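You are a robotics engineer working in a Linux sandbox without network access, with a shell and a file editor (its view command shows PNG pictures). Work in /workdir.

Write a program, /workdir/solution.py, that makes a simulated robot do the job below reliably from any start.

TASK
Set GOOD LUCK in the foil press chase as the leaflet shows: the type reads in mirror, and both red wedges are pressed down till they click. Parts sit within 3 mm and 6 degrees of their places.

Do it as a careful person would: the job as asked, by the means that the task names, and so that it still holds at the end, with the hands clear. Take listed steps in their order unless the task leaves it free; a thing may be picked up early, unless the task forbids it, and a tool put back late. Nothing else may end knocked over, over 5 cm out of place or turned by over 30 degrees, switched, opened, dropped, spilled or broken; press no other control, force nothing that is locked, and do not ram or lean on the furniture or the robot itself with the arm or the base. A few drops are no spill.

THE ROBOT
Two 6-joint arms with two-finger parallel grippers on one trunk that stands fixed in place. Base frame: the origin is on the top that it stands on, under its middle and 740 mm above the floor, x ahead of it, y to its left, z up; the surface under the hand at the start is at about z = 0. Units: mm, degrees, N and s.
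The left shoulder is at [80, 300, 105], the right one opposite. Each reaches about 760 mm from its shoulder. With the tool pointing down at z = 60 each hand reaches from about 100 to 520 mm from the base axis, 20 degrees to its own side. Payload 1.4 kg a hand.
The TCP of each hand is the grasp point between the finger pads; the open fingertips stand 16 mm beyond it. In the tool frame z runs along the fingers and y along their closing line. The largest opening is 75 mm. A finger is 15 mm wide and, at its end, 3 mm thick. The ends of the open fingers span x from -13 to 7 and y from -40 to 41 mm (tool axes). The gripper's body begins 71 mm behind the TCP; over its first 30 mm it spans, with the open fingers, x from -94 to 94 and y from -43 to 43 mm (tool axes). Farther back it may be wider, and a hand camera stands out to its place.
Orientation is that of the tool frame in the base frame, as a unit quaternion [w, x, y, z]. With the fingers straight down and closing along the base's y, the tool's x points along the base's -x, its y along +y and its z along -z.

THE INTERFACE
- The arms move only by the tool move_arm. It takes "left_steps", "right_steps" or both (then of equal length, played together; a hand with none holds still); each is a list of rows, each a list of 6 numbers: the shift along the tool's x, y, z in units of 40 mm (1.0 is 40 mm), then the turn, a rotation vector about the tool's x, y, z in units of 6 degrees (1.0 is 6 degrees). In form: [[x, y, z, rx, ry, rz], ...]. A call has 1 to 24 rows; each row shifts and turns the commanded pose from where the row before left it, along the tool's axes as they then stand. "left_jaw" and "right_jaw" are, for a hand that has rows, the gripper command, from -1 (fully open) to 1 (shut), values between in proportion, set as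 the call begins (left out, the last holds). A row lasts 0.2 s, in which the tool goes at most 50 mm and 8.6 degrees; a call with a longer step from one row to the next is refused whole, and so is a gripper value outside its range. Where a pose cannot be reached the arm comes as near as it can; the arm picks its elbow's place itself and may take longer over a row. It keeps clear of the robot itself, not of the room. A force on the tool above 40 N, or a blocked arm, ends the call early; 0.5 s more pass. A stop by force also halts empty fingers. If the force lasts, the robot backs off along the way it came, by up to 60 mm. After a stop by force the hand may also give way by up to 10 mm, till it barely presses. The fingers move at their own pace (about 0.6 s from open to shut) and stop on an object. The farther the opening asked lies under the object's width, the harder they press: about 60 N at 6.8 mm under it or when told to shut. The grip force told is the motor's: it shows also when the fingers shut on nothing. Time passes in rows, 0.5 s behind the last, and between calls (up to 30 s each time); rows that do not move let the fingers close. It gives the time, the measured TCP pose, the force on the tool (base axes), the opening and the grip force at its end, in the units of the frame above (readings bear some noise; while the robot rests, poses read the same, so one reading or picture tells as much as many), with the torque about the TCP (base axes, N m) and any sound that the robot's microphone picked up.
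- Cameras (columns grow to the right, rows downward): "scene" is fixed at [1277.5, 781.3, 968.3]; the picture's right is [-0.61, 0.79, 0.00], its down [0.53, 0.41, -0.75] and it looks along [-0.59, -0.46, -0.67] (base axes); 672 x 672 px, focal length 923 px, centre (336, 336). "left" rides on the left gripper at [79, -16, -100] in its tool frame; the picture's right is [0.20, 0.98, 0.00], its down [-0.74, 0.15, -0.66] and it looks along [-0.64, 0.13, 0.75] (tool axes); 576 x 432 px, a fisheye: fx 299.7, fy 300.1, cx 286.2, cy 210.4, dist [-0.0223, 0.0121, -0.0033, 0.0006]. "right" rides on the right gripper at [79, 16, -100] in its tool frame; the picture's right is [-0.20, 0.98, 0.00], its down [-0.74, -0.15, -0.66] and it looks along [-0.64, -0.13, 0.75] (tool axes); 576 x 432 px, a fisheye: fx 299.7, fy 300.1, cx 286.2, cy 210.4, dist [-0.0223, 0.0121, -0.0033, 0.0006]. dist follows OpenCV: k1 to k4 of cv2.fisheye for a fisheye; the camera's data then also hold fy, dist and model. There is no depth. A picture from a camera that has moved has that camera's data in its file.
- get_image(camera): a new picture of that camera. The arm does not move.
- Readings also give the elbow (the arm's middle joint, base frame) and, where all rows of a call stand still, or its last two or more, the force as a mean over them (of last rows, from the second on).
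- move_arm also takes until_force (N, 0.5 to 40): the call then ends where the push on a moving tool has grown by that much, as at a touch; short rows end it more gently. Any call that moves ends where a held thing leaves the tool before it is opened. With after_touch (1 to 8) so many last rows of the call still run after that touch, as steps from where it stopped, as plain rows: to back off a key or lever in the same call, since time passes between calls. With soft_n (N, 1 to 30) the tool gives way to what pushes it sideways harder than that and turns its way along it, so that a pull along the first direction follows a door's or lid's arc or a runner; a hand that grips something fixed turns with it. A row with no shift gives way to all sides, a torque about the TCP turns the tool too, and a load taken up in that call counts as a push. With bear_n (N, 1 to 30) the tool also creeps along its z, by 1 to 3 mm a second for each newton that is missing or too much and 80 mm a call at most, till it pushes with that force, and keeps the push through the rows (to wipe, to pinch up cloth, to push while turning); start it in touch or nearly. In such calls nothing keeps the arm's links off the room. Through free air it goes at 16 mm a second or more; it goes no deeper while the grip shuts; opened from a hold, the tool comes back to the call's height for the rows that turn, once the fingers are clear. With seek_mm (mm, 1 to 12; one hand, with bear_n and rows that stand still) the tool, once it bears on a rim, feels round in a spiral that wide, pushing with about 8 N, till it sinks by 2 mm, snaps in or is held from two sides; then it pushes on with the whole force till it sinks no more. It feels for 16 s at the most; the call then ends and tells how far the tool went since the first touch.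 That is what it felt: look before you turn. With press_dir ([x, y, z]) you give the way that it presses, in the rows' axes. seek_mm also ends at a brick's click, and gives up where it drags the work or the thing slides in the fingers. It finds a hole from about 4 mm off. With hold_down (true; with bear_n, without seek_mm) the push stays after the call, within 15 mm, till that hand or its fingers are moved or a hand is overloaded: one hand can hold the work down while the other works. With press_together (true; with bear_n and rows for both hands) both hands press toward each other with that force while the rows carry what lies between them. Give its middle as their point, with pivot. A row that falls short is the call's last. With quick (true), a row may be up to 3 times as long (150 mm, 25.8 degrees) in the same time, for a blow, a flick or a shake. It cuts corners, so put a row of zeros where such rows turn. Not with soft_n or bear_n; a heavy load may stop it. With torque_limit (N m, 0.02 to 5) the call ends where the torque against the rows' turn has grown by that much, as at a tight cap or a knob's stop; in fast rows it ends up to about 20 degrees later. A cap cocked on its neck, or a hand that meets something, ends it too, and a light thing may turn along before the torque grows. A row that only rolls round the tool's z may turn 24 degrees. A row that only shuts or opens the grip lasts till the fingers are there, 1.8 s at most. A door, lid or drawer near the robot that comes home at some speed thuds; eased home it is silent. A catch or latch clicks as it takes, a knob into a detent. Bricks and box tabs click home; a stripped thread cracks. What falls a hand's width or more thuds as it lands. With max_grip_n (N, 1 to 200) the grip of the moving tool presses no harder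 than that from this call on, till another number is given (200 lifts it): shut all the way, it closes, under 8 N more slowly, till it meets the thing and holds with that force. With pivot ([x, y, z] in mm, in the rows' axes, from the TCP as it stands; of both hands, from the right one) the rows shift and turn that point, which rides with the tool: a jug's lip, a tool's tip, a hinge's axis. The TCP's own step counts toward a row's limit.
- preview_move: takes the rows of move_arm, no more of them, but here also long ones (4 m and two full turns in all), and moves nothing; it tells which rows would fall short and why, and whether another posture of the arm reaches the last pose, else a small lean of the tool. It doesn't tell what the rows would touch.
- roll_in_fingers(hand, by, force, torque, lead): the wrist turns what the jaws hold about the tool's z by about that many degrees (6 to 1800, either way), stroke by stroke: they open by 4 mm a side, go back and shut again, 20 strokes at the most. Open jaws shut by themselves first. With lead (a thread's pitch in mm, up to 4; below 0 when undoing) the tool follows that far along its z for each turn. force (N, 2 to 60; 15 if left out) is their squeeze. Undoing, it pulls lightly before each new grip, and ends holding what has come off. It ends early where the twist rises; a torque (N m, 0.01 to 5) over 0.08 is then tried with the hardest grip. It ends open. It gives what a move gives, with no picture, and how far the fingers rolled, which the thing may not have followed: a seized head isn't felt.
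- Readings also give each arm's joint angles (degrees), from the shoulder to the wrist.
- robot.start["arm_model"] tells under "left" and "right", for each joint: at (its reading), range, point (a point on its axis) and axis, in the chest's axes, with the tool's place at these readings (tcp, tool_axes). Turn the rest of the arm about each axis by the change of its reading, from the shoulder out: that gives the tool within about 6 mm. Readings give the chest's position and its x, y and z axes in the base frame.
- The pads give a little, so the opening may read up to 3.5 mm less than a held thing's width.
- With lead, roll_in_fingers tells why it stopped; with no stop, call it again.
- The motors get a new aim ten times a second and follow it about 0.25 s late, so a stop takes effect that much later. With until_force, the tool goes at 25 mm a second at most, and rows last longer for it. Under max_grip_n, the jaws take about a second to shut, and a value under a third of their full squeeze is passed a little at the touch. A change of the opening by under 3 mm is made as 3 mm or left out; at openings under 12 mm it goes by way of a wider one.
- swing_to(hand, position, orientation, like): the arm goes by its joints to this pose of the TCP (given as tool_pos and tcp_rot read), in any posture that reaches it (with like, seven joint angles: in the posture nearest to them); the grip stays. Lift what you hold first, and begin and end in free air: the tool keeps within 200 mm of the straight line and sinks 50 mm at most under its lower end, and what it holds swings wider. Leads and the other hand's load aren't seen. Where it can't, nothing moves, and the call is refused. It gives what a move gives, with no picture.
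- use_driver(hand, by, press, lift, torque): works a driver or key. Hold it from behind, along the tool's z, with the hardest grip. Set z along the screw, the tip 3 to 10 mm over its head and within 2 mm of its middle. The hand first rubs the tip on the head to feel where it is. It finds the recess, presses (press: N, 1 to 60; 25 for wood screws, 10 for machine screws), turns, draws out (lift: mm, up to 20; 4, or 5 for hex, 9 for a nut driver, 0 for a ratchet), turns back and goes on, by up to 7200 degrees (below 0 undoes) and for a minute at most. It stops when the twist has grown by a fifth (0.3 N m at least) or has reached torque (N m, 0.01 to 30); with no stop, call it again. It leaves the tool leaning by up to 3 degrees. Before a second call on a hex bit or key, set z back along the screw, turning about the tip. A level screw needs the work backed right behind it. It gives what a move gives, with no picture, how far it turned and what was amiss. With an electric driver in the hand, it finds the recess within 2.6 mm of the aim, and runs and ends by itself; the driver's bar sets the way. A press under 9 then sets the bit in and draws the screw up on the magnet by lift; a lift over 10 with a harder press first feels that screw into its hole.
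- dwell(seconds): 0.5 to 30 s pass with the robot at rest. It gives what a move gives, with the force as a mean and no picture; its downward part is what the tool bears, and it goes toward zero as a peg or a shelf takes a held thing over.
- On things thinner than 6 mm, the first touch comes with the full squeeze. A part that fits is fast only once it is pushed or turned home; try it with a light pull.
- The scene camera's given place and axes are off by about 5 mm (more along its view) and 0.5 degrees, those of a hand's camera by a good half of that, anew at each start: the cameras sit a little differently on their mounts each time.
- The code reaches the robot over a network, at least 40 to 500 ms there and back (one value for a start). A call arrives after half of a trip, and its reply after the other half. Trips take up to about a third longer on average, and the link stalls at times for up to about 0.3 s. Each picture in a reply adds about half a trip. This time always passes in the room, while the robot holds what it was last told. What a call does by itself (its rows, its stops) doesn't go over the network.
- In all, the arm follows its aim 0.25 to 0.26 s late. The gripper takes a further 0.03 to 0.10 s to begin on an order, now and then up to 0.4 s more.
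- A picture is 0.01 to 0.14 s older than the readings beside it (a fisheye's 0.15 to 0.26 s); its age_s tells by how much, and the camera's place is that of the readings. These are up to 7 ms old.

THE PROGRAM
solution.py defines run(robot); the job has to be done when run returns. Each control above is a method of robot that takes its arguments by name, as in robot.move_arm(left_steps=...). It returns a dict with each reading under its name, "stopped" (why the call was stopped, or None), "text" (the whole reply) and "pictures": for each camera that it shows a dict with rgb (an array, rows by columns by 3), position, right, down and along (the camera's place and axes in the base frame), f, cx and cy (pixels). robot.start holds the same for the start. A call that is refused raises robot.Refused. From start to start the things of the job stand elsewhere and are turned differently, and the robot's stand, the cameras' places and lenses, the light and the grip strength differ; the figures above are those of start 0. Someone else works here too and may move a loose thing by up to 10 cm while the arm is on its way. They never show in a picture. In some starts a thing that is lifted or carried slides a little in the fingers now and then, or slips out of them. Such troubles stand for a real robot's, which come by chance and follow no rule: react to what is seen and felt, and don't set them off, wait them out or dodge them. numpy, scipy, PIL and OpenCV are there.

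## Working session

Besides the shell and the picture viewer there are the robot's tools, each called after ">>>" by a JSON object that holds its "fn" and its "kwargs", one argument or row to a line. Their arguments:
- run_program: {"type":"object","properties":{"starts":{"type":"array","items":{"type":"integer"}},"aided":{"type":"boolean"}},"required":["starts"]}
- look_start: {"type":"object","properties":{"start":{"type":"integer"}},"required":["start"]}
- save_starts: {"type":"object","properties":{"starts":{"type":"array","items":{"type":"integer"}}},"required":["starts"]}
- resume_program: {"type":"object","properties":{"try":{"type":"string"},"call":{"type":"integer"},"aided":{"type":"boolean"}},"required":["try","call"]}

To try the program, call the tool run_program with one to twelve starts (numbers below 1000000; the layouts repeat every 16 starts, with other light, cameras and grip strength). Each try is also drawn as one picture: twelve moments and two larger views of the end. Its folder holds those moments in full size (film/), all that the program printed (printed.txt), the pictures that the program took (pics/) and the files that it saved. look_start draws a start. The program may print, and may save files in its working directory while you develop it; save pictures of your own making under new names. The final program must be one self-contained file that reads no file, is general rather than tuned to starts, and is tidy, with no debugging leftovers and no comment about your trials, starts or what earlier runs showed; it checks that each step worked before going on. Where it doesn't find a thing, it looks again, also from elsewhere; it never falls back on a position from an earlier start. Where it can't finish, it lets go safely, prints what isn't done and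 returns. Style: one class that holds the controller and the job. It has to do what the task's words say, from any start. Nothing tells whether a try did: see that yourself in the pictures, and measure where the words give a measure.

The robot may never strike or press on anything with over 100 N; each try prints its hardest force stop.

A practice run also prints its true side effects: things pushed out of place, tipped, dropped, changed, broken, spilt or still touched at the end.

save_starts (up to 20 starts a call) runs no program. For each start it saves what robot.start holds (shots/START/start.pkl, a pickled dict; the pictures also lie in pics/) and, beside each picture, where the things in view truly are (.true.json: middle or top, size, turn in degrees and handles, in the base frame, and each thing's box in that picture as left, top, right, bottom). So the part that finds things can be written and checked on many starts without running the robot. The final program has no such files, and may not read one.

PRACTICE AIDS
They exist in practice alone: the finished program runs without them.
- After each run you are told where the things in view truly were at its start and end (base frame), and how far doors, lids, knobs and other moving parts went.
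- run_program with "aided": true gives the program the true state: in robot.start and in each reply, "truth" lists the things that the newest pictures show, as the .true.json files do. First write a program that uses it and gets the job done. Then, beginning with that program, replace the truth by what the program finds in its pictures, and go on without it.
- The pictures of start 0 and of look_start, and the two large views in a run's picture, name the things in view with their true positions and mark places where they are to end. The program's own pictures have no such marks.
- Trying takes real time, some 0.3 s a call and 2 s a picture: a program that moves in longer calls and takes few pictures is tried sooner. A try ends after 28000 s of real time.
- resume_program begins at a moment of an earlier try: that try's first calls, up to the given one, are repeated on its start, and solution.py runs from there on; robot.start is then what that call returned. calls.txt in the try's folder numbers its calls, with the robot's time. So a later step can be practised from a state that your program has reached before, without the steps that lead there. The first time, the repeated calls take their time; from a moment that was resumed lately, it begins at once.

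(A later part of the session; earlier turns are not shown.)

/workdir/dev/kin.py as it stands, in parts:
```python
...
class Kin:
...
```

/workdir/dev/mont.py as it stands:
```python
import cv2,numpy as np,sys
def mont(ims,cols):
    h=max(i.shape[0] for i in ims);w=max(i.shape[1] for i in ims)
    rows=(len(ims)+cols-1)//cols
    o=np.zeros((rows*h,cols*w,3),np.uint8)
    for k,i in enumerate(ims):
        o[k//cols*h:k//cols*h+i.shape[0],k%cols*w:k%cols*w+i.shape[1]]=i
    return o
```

```bash
cd /workdir; cat > dev/exbase.py <<'E'
import numpy as np, pickle
from scipy.spatial.transform import Rotation as Rot
def q2R(q): return Rot.from_quat([q[1],q[2],q[3],q[0]]).as_matrix()
DOWN=np.diag([-1.,1,-1])
def Rz(a): return Rot.from_euler('z',a,degrees=True).as_matrix()
def Ry(a): return Rot.from_euler('y',a,degrees=True).as_matrix()
def Rx(a): return Rot.from_euler('x',a,degrees=True).as_matrix()
SG={'left':1,'right':-1}
LO=np.array([-148,-88,2,-88,2,-118.]);HI=np.array([173,118,175,88,178,118.])
def fk(h,q,full=False):
    s=SG[h]
    R1=Rz(-s*q[0]); S=np.array([60,300*s,105.])+R1@[20,0,0]
    R2=R1@Ry(q[1]); E=S+R2@[0,0,264]
    R3=R2@Ry(q[2]-90); F=E+R3@[245,0,60]
    R4=R3@Ry(q[3]-90); W=F+R4@[0,0,-74]
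    R=R4@Rx(s*(q[4]-90))@Rz(s*q[5])@DOWN
    p=W+R@[44,0,166.25]
    return (p,R,[S,E,F,W]) if full else (p,R)
def ik(h,p,R,margin=0):
    s=SG[h]; W=np.array(p,float)-R@[44,0,166.25]-[60,300*s,105]
    az=np.degrees(np.arctan2(W[1],W[0])); L=Rz(-az)@R@DOWN
    a,b,c=Rot.from_matrix(L).as_euler('YXZ',degrees=True)
    F=np.array([np.hypot(W[0],W[1])-20,0,W[2]])-Ry(a)@[0,0,-74]
    d=np.hypot(F[0],F[2]); l2=np.hypot(245,60)
    ce=(d*d-264**2-l2**2)/(2*264*l2)
    if abs(ce)>1: return None
    e=np.arccos(ce); q2=np.degrees(np.arctan2(F[0],F[2])-np.arctan2(l2*np.sin(e),264+l2*np.cos(e)))
    q3=np.degrees(e+np.arctan2(60,245))
    q=np.array([-s*az,q2,q3,a-q2-q3+180,s*b+90,s*c])
    return q if np.all(q>=LO+margin) and np.all(q<=HI-margin) else None
def rows(p0,R0,p1,R1,step=40,ang=7):
    rv=Rot.from_matrix(R0.T@R1).as_rotvec()
    n=max(1,int(np.ceil(max(np.linalg.norm(p1-p0)/step,np.degrees(np.linalg.norm(rv))/ang))))
    out=[];R=R0
    for i in range(n):
        out.append([float(v) for v in list(R.T@(p1-p0)/n/40)+list(np.degrees(rv)/n/6)])
        R=R@Rot.from_rotvec(rv/n).as_matrix()
    return out
class X:
    def __init__(s,robot):
        s.r=robot; s.last=robot.start; s.log=[]; s.moves=[]
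        s.cmd={h:s.pose(h) for h in SG}
    def pose(s,h): return np.array(s.last[h+'_tool_pos']),q2R(s.last[h+'_tcp_rot'])
    def send(s,h,rs,**k):
        for i in range(0,len(rs),24):
            s.last=s.r.move_arm(**{h+'_steps':rs[i:i+24]},**k)
        p,R=s.pose(h); pc,Rc=s.cmd[h]
        s.moves.append((h,s.cmd[h],{a:b for a,b in s.last.items() if a!='truth'}))
        print('go',h,np.round(pc,1),'err',np.round(p-pc,1),np.round(np.degrees(Rot.from_matrix(R@Rc.T).as_rotvec()),1),s.last[h+'_wrist_force'],s.last[h+'_opening'],s.last['stopped'],s.last['clock'],s.last.get('sound',''))
    def line(s,h,p,R,step=40,**k):
        rs=rows(*s.cmd[h],np.array(p,float),R,step); s.cmd[h]=(np.array(p,float),R); s.send(h,rs,**k)
    def go(s,h,p,R,**k):
        q0=ik(h,*s.cmd[h],margin=-5);q1=ik(h,p,R,2)
        if q1 is None: print('no ik',h,p); return False
        n=int(np.abs(q1-q0).max()/5)+1; rs=[]; c=s.cmd[h]
        for i in range(1,n+1):
            d=fk(h,q0+(q1-q0)*i/n); rs+=rows(*c,*d); c=d
        s.cmd[h]=c; s.send(h,rs,**k); return True
    def pic(s,c,tag=None):
        r=s.r.get_image(camera=c); s.log.append(dict(cam=c,tag=tag,read={a:b for a,b in s.last.items() if a!='truth'},pic=r['pictures'][c],truth=r.get('truth'),cmd=dict(s.cmd))); return r
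    def save(s): pickle.dump(dict(log=s.log,moves=s.moves,start={a:b for a,b in s.r.start.items()}),open('log.pkl','wb'))
E
python3 -c "
import sys;sys.path.insert(0,'dev')
from kin import *;from exbase import *
s=pickle.load(open('shots/12/start.pkl','rb'))
for h in SG:
  k=Kin(s,h)
  for q in ([20,30,70,50,60,40],[-30,10,100,-20,120,-100]):
    T=k.fk(q);p,R=fk(h,q);print(np.abs(T[:3,3]-p).max(),np.abs(T[:3,:3]-R).max(),ik(h,p,R))
for tilt in (0,10,20,30,40,45,50,60,70):
  out=[]
  for roll in (0,30,60,90,115):
    ok=[r for r in range(0,800,5) if ik('left',[60+r,300,5+16*np.cos(np.radians(tilt))]-Ry(-tilt)@[0,0,0],Ry(-tilt)@Rz(roll)@DOWN,2) is not None]
    out.append((ok[0],ok[-1]))
  print(tilt,out)
for z in (20,40,60,80,100,120,140,160):
    ok=[r for r in range(0,800,5) if ik('left',[60+r,300,z],DOWN,2) is not None]; print(z,ok[:1],ok[-1:])
"
cp dev/exbase.py solution.py; cat >> solution.py <<'E'
def run(robot):
    x=X(robot); rng=np.random.default_rng(0)
    c=np.array([290,0,0.])
    for h in ('left','right'):
        home=x.cmd[h]; s=SG[h]
        x.pic(h,'home')
        x.go(h,[300,200*s,100],Rz(-20*s)@DOWN)
        for yaw in (60,30,0,-30,-60,-90,-120,-150,-90,-30):
            n=0
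            for t in range(50):
                R=Rx(rng.uniform(-15,15))@Ry(rng.uniform(-15,15))@Rz(s*yaw+rng.uniform(-10,10))@DOWN
                p=c+[rng.uniform(-30,30),rng.uniform(-40,40),rng.uniform(60,110)]-Rz(s*yaw)@[-20,0,0]
                if ik(h,p,R,5) is None: continue
                x.go(h,p,R); x.pic(h,'chase'); n+=1
                if n==2: break
        x.go(h,[300,200*s,100],Rz(-20*s)@DOWN)
        x.go(h,[370,300*s,110],DOWN)
    x.pic('scene')
    for j in (-1,-.5,0,.25,.33,.5,.63,1):
        x.send('left',[[0]*6]*4,left_jaw=j); x.pic('left','jaw')
        x.send('right',[[0]*6]*4,right_jaw=j); x.pic('right','jaw')
    x.save()
E
```

```text
0.059525590220701474 0.00011241294475244912 [20. 30. 70. 50. 60. 40.]
0.062271979511820064 8.063336870370308e-05 [ -30.   10.  100.  -20.  120. -100.]
0.04404403697186865 0.00014092949089127005 [20. 30. 70. 50. 60. 40.]
0.021204822937022527 3.4255151389633864e-05 [ -30.   10.  100.  -20.  120. -100.]
0 [(0, 460), (0, 465), (0, 480), (0, 505), (0, 520)]
10 [(5, 505), (5, 510), (0, 530), (0, 550), (0, 570)]
20 [(20, 550), (30, 555), (0, 570), (0, 595), (20, 615)]
30 [(60, 595), (55, 600), (10, 615), (20, 635), (45, 655)]
40 [(110, 640), (80, 645), (35, 660), (45, 675), (65, 695)]
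45 [(130, 660), (90, 665), (50, 680), (55, 695), (75, 710)]
50 [(155, 680), (105, 685), (60, 695), (65, 710), (85, 725)]
60 [(275, 715), (120, 720), (80, 725), (80, 740), (95, 750)]
70 [(320, 745), (325, 745), (95, 750), (95, 760), (105, 765)]
20 [0] [460]
40 [0] [450]
60 [10] [440]
80 [25] [420]
100 [45] [405]
120 [70] [380]
140 [100] [345]
160 [150] [300]
```

>>> {"fn": "run_program", "kwargs": {
  "starts": [12],
  "aided": true
}}

```text
start 12: the program ran to its end; ended at 119 s after 121 calls; force stops 0; side effects: none; picture: runs/004_start12/film.png
truly, at the start (base frame, mm): line spacing bar middle [194.0, 108.0, 5.0], turned -89.0 degrees; end spacer middle [258.0, -254.0, 10.0], turned 103.0 degrees; letter g type block middle [123.0, 125.0, 12.0], turned 86.0 degrees; letter o type block middle [380.0, 276.0, 12.0], turned -63.0 degrees; letter o type block middle [336.0, -297.0, 12.0], turned 175.0 degrees; letter d type block middle [226.0, -138.0, 12.0], turned 38.0 degrees; end spacer middle [305.0, 143.0, 10.0], turned 33.0 degrees; letter l type block middle [226.0, -210.0, 12.0], turned -44.0 degrees; letter u type block middle [392.0, -2.0, 12.0], turned -164.0 degrees; letter c type block middle [139.0, 198.0, 12.0], turned -12.0 degrees; letter k type block middle [223.0, 328.0, 12.0], turned -169.0 degrees; locking wedge middle [378.0, -102.0, 7.0], turned 116.0 degrees; locking wedge middle [352.0, -193.0, 7.0], turned 171.0 degrees; letter t type block middle [310.0, -220.0, 12.0], turned -94.0 degrees; letter e type block middle [250.0, 160.0, 12.0], turned -90.0 degrees; leaflet middle [554.0, 3.0, 133.0], turned -83.0 degrees
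truly, at the end (base frame, mm): line spacing bar middle [194.0, 108.0, 5.0], turned -89.0 degrees; end spacer middle [258.0, -254.0, 10.0], turned 103.0 degrees; letter g type block middle [123.0, 125.0, 12.0], turned 86.0 degrees; letter o type block middle [380.0, 276.0, 12.0], turned -63.0 degrees; letter o type block middle [336.0, -297.0, 12.0], turned 175.0 degrees; letter d type block middle [226.0, -138.0, 12.0], turned 38.0 degrees; end spacer middle [305.0, 143.0, 10.0], turned 33.0 degrees; letter l type block middle [226.0, -210.0, 12.0], turned -44.0 degrees; letter u type block middle [392.0, -2.0, 12.0], turned -164.0 degrees; letter c type block middle [139.0, 198.0, 12.0], turned -12.0 degrees; letter k type block middle [223.0, 328.0, 12.0], turned -169.0 degrees; locking wedge middle [378.0, -102.0, 7.0], turned 116.0 degrees; locking wedge middle [352.0, -193.0, 7.0], turned 171.0 degrees; letter t type block middle [310.0, -220.0, 12.0], turned -94.0 degrees; letter e type block middle [250.0, 160.0, 12.0], turned -90.0 degrees; leaflet middle [554.0, 3.0, 133.0], turned -83.0 degrees
75.0 None 73.5 
go right [283.5 -21.7  95.6] err [ 0.  -0.5  1.8] [ 0.2 -0.  -0.2] [-2.7, -5.0, -1.9] 75.0 None 75.0 
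go right [247.1 -10.3  88.7] err [ 1.4  0.5 -0.8] [-0.4  0.  -0.4] [2.5, 2.6, 0.7] 75.0 None 77.1 
go right [296.7  -2.7  71.9] err [-0.1 -1.3  0.6] [ 0.1  0.  -0.2] [-1.2, -2.0, 0.9] 75.0 None 78.6 
go right [275.4 -14.2  60.9] err [-0.2  0.3 -1.3] [-0.1  0.1  0.3] [3.6, 4.2, 0.5] 75.0 None 81.7 
go right [266.4  16.2  79.7] err [-0.5  0.8  1.5] [ 0.3 -0.  -0.1] [-1.6, -2.7, 0.1] 75.0 None 83.2 
go right [289.   45.6  68.1] err [-0.9 -0.6  0.9] [ 0.2 -0.2  0.4] [-1.4, -3.6, -0.5] 75.0 None 86.7 
go right [305.3  35.9  94. ] err [-0.7 -0.2  1. ] [ 0.2 -0.2 -0.3] [2.6, 2.3, 0.6] 75.0 None 88.2 
go right [ 300. -200.  100.] err [0. 0. 1.] [ 0.2 -0.1 -0.2] [3.2, 2.5, 1.8] 75.0 None 90.8 
go right [ 370. -300.  110.] err [-0.7 -0.1 -1. ] [-0.1 -0.2 -0.1] [-3.1, -0.5, -1.0] 75.0 None 92.4 
go left [370. 300. 110.] err [-0.   1.8  1.5] [ 0.1 -0.5  0.1] [-0.9, 0.8, -0.8] 75.0 None 94.0 
go right [ 370. -300.  110.] err [-0.6  0.  -1. ] [-0.1 -0.2 -0.1] [-1.9, 1.1, -1.0] 75.0 None 95.4 
go left [370. 300. 110.] err [-0.8  1.4  0.9] [ 0.1 -0.   0.1] [-1.5, 0.2, -1.2] 56.0 None 97.1 
go right [ 370. -300.  110.] err [-0.4 -0.3 -0.9] [-0.1 -0.3 -0.2] [-0.8, 1.6, -0.6] 56.0 None 98.8 
go left [370. 300. 110.] err [-0.6  1.5  0.9] [ 0.2 -0.   0.1] [-0.7, 0.3, -0.4] 37.9 None 100.5 
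go right [ 370. -300.  110.] err [-0.8 -0.2 -1.4] [-0.1 -0.2 -0.2] [0.0, 0.3, -0.8] 37.9 None 102.2 
go left [370. 300. 110.] err [-0.6  1.4  1. ] [ 0.2 -0.   0.1] [-1.1, 0.6, -0.1] 28.0 None 103.9 
go right [ 370. -300.  110.] err [-0.9  0.  -1.4] [-0.1 -0.2 -0.1] [0.2, 0.4, 0.0] 28.0 None 105.6 
go left [370. 300. 110.] err [-0.6  1.4  1. ] [ 0.2 -0.1  0.1] [-1.4, -0.7, -0.4] 25.1 None 107.3 
go right [ 370. -300.  110.] err [-0.9 -0.4 -1.4] [-0.1 -0.2 -0.1] [-0.1, 0.9, 0.0] 25.1 None 108.8 
go left [370. 300. 110.] err [-0.5  1.5  1. ] [ 0.2 -0.1  0.1] [0.0, -0.3, -0.1] 19.0 None 110.5 
go right [ 370. -300.  110.] err [-0.9 -0.1 -1.4] [-0.1 -0.2 -0.1] [-1.4, -0.3, 0.9] 19.0 None 112.2 
go left [370. 300. 110.] err [-0.5  1.6  1. ] [ 0.2 -0.1  0.1] [-0.1, 0.3, 0.0] 14.0 None 113.8 
go right [ 370. -300.  110.] err [-0.8 -0.2 -1.4] [-0.1 -0.2 -0.1] [0.0, 0.3, -0.1] 14.0 None 115.5 
go left [370. 300. 110.] err [-0.5  1.6  1. ] [ 0.2 -0.1  0.1] [0.3, 0.9, 0.2] 0.0 None 117.2 
go right [ 370. -300.  110.] err [-0.8 -0.1 -1.4] [-0.1 -0.2 -0.1] [0.1, -0.5, 0.4] 0.0 None 118.9
```

```bash
cd /workdir; python3 -c "
import sys;sys.path.insert(0,'dev')
from mont import *
import pickle
L=pickle.load(open('runs/004_start12/log.pkl','rb'))['log']
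print([(i,l['cam'],l['tag']) for i,l in enumerate(L)])
ims=[l['pic']['rgb'][:,:,::-1] for l in L if l['tag']=='jaw']
cv2.imwrite('dev/m0.png',mont([ims[i] for i in (0,6,8,12,14,9)],3))
ims=[l['pic']['rgb'][:,:,::-1] for l in L if l['tag']=='chase']
cv2.imwrite('dev/m1.png',mont(ims[::4][:9],3))
"
```

```text
[(0, 'left', 'home'), (1, 'left', 'chase'), (2, 'left', 'chase'), (3, 'left', 'chase'), (4, 'left', 'chase'), (5, 'left', 'chase'), (6, 'left', 'chase'), (7, 'left', 'chase'), (8, 'left', 'chase'), (9, 'left', 'chase'), (10, 'left', 'chase'), (11, 'left', 'chase'), (12, 'left', 'chase'), (13, 'left', 'chase'), (14, 'left', 'chase'), (15, 'left', 'chase'), (16, 'left', 'chase'), (17, 'left', 'chase'), (18, 'left', 'chase'), (19, 'left', 'chase'), (20, 'left', 'chase'), (21, 'right', 'home'), (22, 'right', 'chase'), (23, 'right', 'chase'), (24, 'right', 'chase'), (25, 'right', 'chase'), (26, 'right', 'chase'), (27, 'right', 'chase'), (28, 'right', 'chase'), (29, 'right', 'chase'), (30, 'right', 'chase'), (31, 'right', 'chase'), (32, 'right', 'chase'), (33, 'right', 'chase'), (34, 'right', 'chase'), (35, 'right', 'chase'), (36, 'right', 'chase'), (37, 'right', 'chase'), (38, 'right', 'chase'), (39, 'right', 'chase'), (40, 'right', 'chase'), (41, 'right', 'chase'), (42, 'scene', None), (43, 'left', 'jaw'), (44, 'right', 'jaw'), (45, 'left', 'jaw'), (46, 'right', 'jaw'), (47, 'left', 'jaw'), (48, 'right', 'jaw'), (49, 'left', 'jaw'), (50, 'right', 'jaw'), (51, 'left', 'jaw'), (52, 'right', 'jaw'), (53, 'left', 'jaw'), (54, 'right', 'jaw'), (55, 'left', 'jaw'), (56, 'right', 'jaw'), (57, 'left', 'jaw'), (58, 'right', 'jaw')]
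```

View /workdir/dev/m0.png

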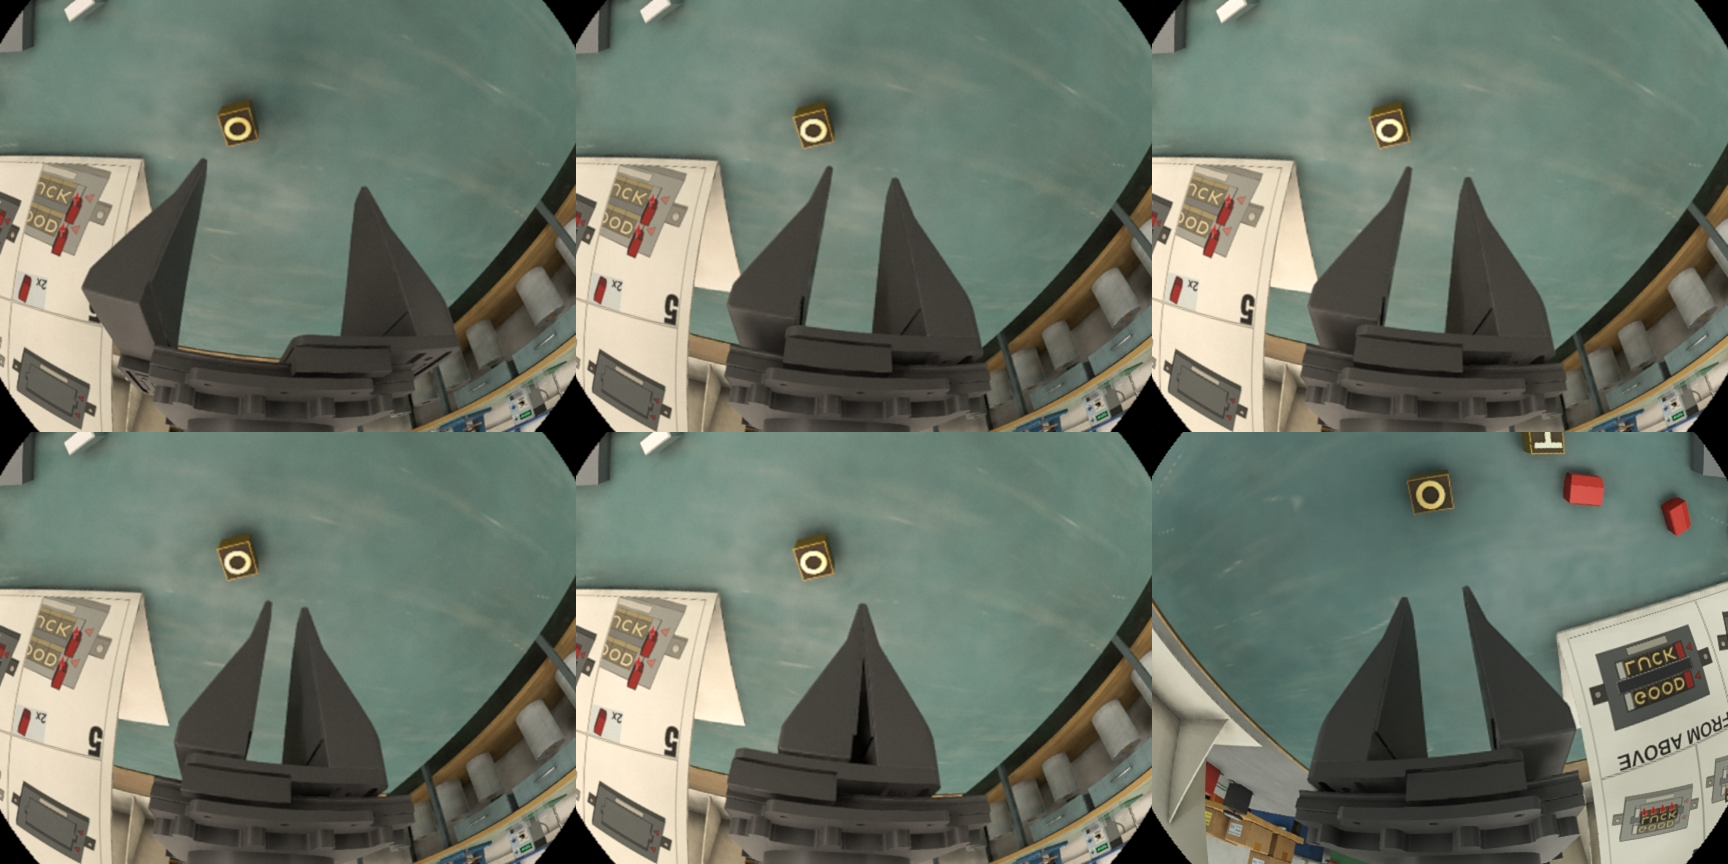

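View /workdir/dev/m1.png

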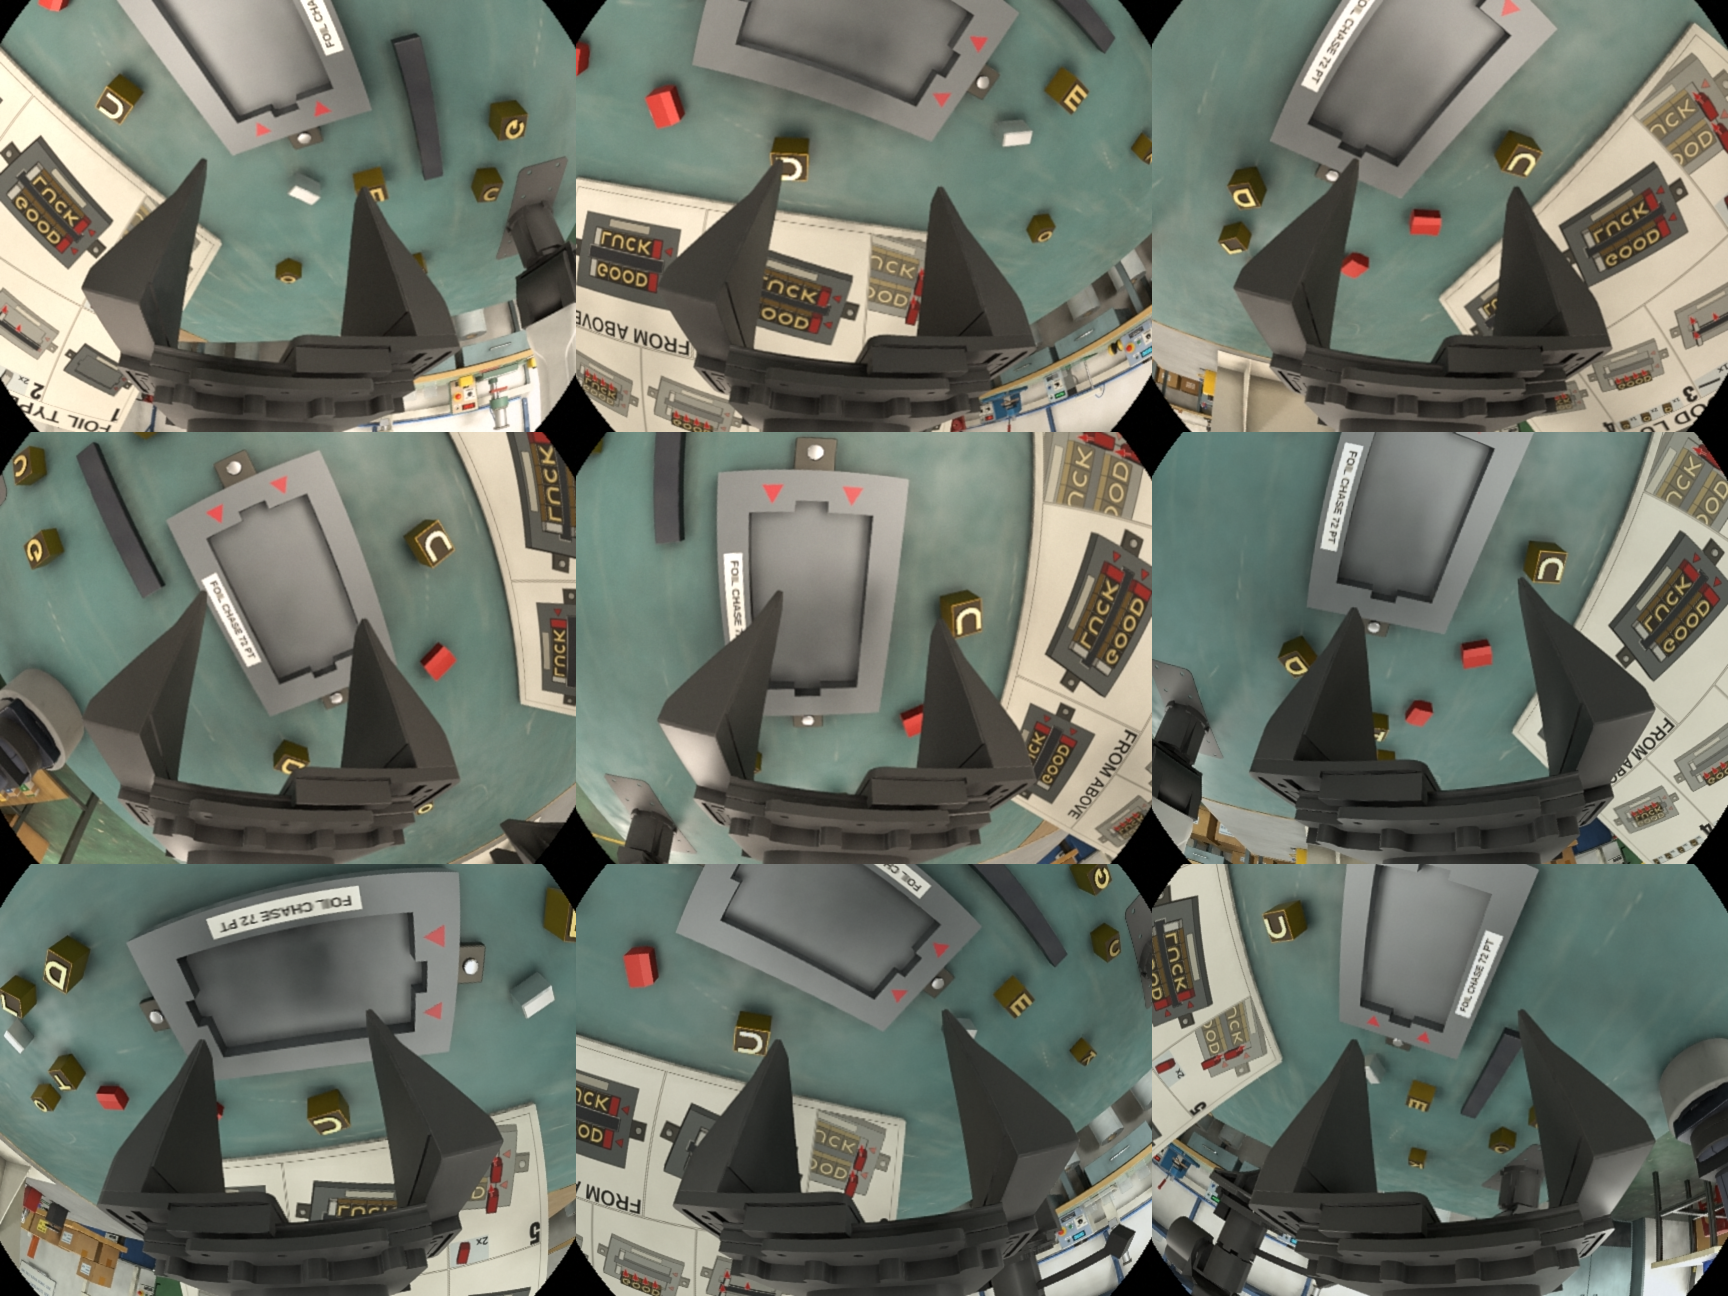

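```bash
cd /workdir; cat > dev/cam.py <<'E'
import numpy as np, cv2
from scipy.spatial.transform import Rotation as Rot
def pose(R=np.eye(3),p=(0,0,0)):
    T=np.eye(4);T[:3,:3]=R;T[:3,3]=p;return T
def inv(T): return pose(T[:3,:3].T,-T[:3,:3].T@T[:3,3])
def app(T,P): return np.asarray(P,float)@T[:3,:3].T+T[:3,3]
def ex(v): return pose(cv2.Rodrigues(np.radians(np.asarray(v[3:6],float)))[0],v[:3])
def lg(T): return np.r_[T[:3,3],np.degrees(Rot.from_matrix(T[:3,:3]).as_rotvec())]
class Cam:
    def __init__(s,p):
        s.rgb=p['rgb']; s.f=np.array([p['f'],p.get('fy',p['f'])]); s.c=np.array([p['cx'],p['cy']])-.5; s.k=p.get('dist')
        u,_,v=np.linalg.svd(np.c_[p['right'],p['down'],p['along']]); s.T=pose(u@v,p['position'])
    def pix(s,P):
        if s.k is None: return P[...,:2]/P[...,2:]*s.f+s.c
        r=np.hypot(P[...,0],P[...,1])+1e-9; t=np.arctan2(r,P[...,2]); t2=t*t;k=s.k
        d=t*(1+t2*(k[0]+t2*(k[1]+t2*(k[2]+t2*k[3]))))
        return P[...,:2]*(d/r)[...,None]*s.f+s.c
    def ray(s,uv):
        m=(np.asarray(uv,float)-s.c)/s.f
        if s.k is None:
            v=np.concatenate([m,np.ones_like(m[...,:1])],-1); return v/np.linalg.norm(v,axis=-1,keepdims=True)
        d=np.linalg.norm(m,axis=-1)+1e-9;t=d.copy();k=s.k
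        for _ in range(5):
            t2=t*t;t=d/(1+t2*(k[0]+t2*(k[1]+t2*(k[2]+t2*k[3]))))
        return np.concatenate([m*(np.sin(t)/d)[...,None],np.cos(t)[...,None]],-1)
    def rect(s,Tco,x0,x1,y0,y1,z,res):
        X,Y=np.meshgrid(np.arange(x0,x1,res),np.arange(y1,y0,-res))
        uv=s.pix(app(Tco,np.stack([X,Y,X*0+z],-1))).astype(np.float32)
        return cv2.remap(s.rgb,uv[...,0],uv[...,1],cv2.INTER_CUBIC)
E
python3 -c "
import sys;sys.path.insert(0,'dev')
from mont import *;from cam import *;from exbase import *
L=pickle.load(open('runs/004_start12/log.pkl','rb'))['log']
ims=[]
for i in (42,17,13,30):
    c=Cam(L[i]['pic']); im=c.rect(inv(c.T)@pose(Rz(-90),[290,0,0]),-120,120,-80,80,16,.3)[:,:,::-1].copy()
    for x in range(-120,120,20): cv2.line(im,(int((x+120)/.3),0),(int((x+120)/.3),12),(0,255,255))
    ims.append(im)
cv2.imwrite('dev/m0.png',mont(ims,2))
"
```

```text
(no output)
```

View /workdir/dev/m0.png

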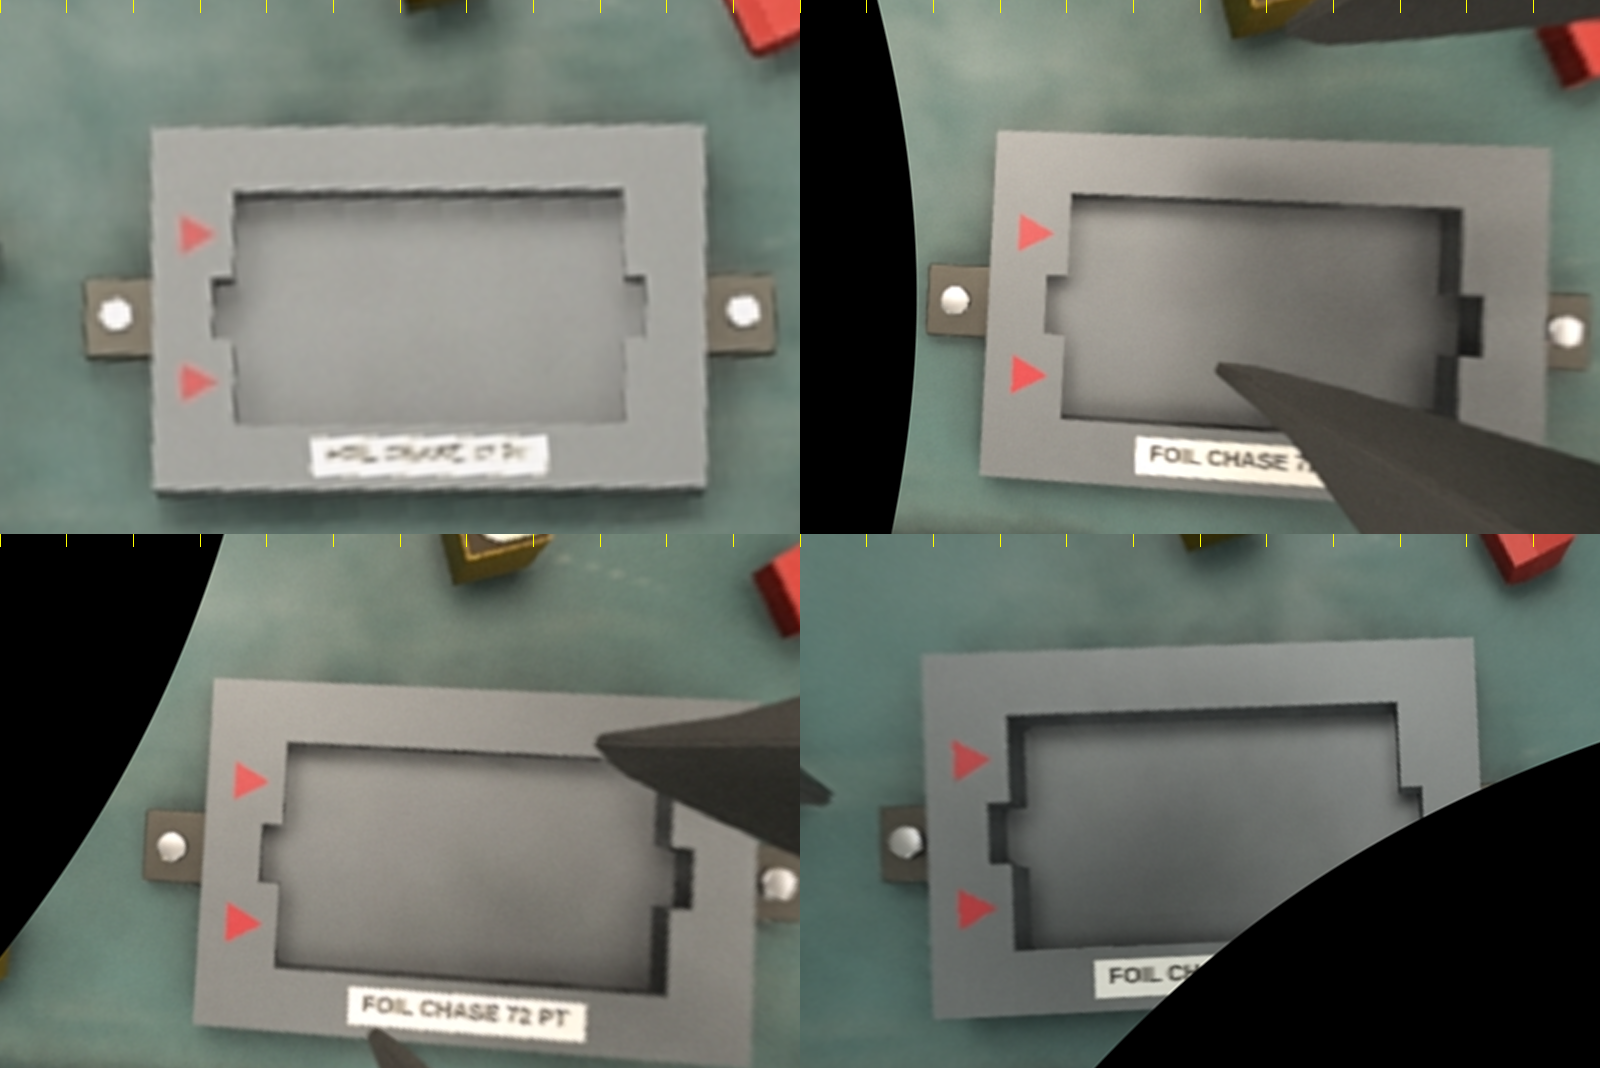

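```bash
cd /workdir; python3 -c "
import sys;sys.path.insert(0,'dev')
from mont import *;from cam import *;from exbase import *
L=pickle.load(open('runs/004_start12/log.pkl','rb'))['log']
def cr(i,x,y,r=36,s=5.5):
    im=cv2.copyMakeBorder(L[i]['pic']['rgb'],r,r,r,r,0)
    return cv2.resize(im[y:y+2*r,x:x+2*r,::-1],None,fx=s,fy=s,interpolation=cv2.INTER_CUBIC)
ims=[cr(43,238,122),cr(44,278,60),cr(1,118,100),cr(1,508,122),cr(5,88,105),cr(5,436,132),cr(13,432,110),cr(26,532,130),cr(17,386,182),cr(13,438,228),cr(1,407,55),cr(44,432,58)]
cv2.imwrite('dev/m0.png',mont(ims,4))
"
```

```text
(no output)
```

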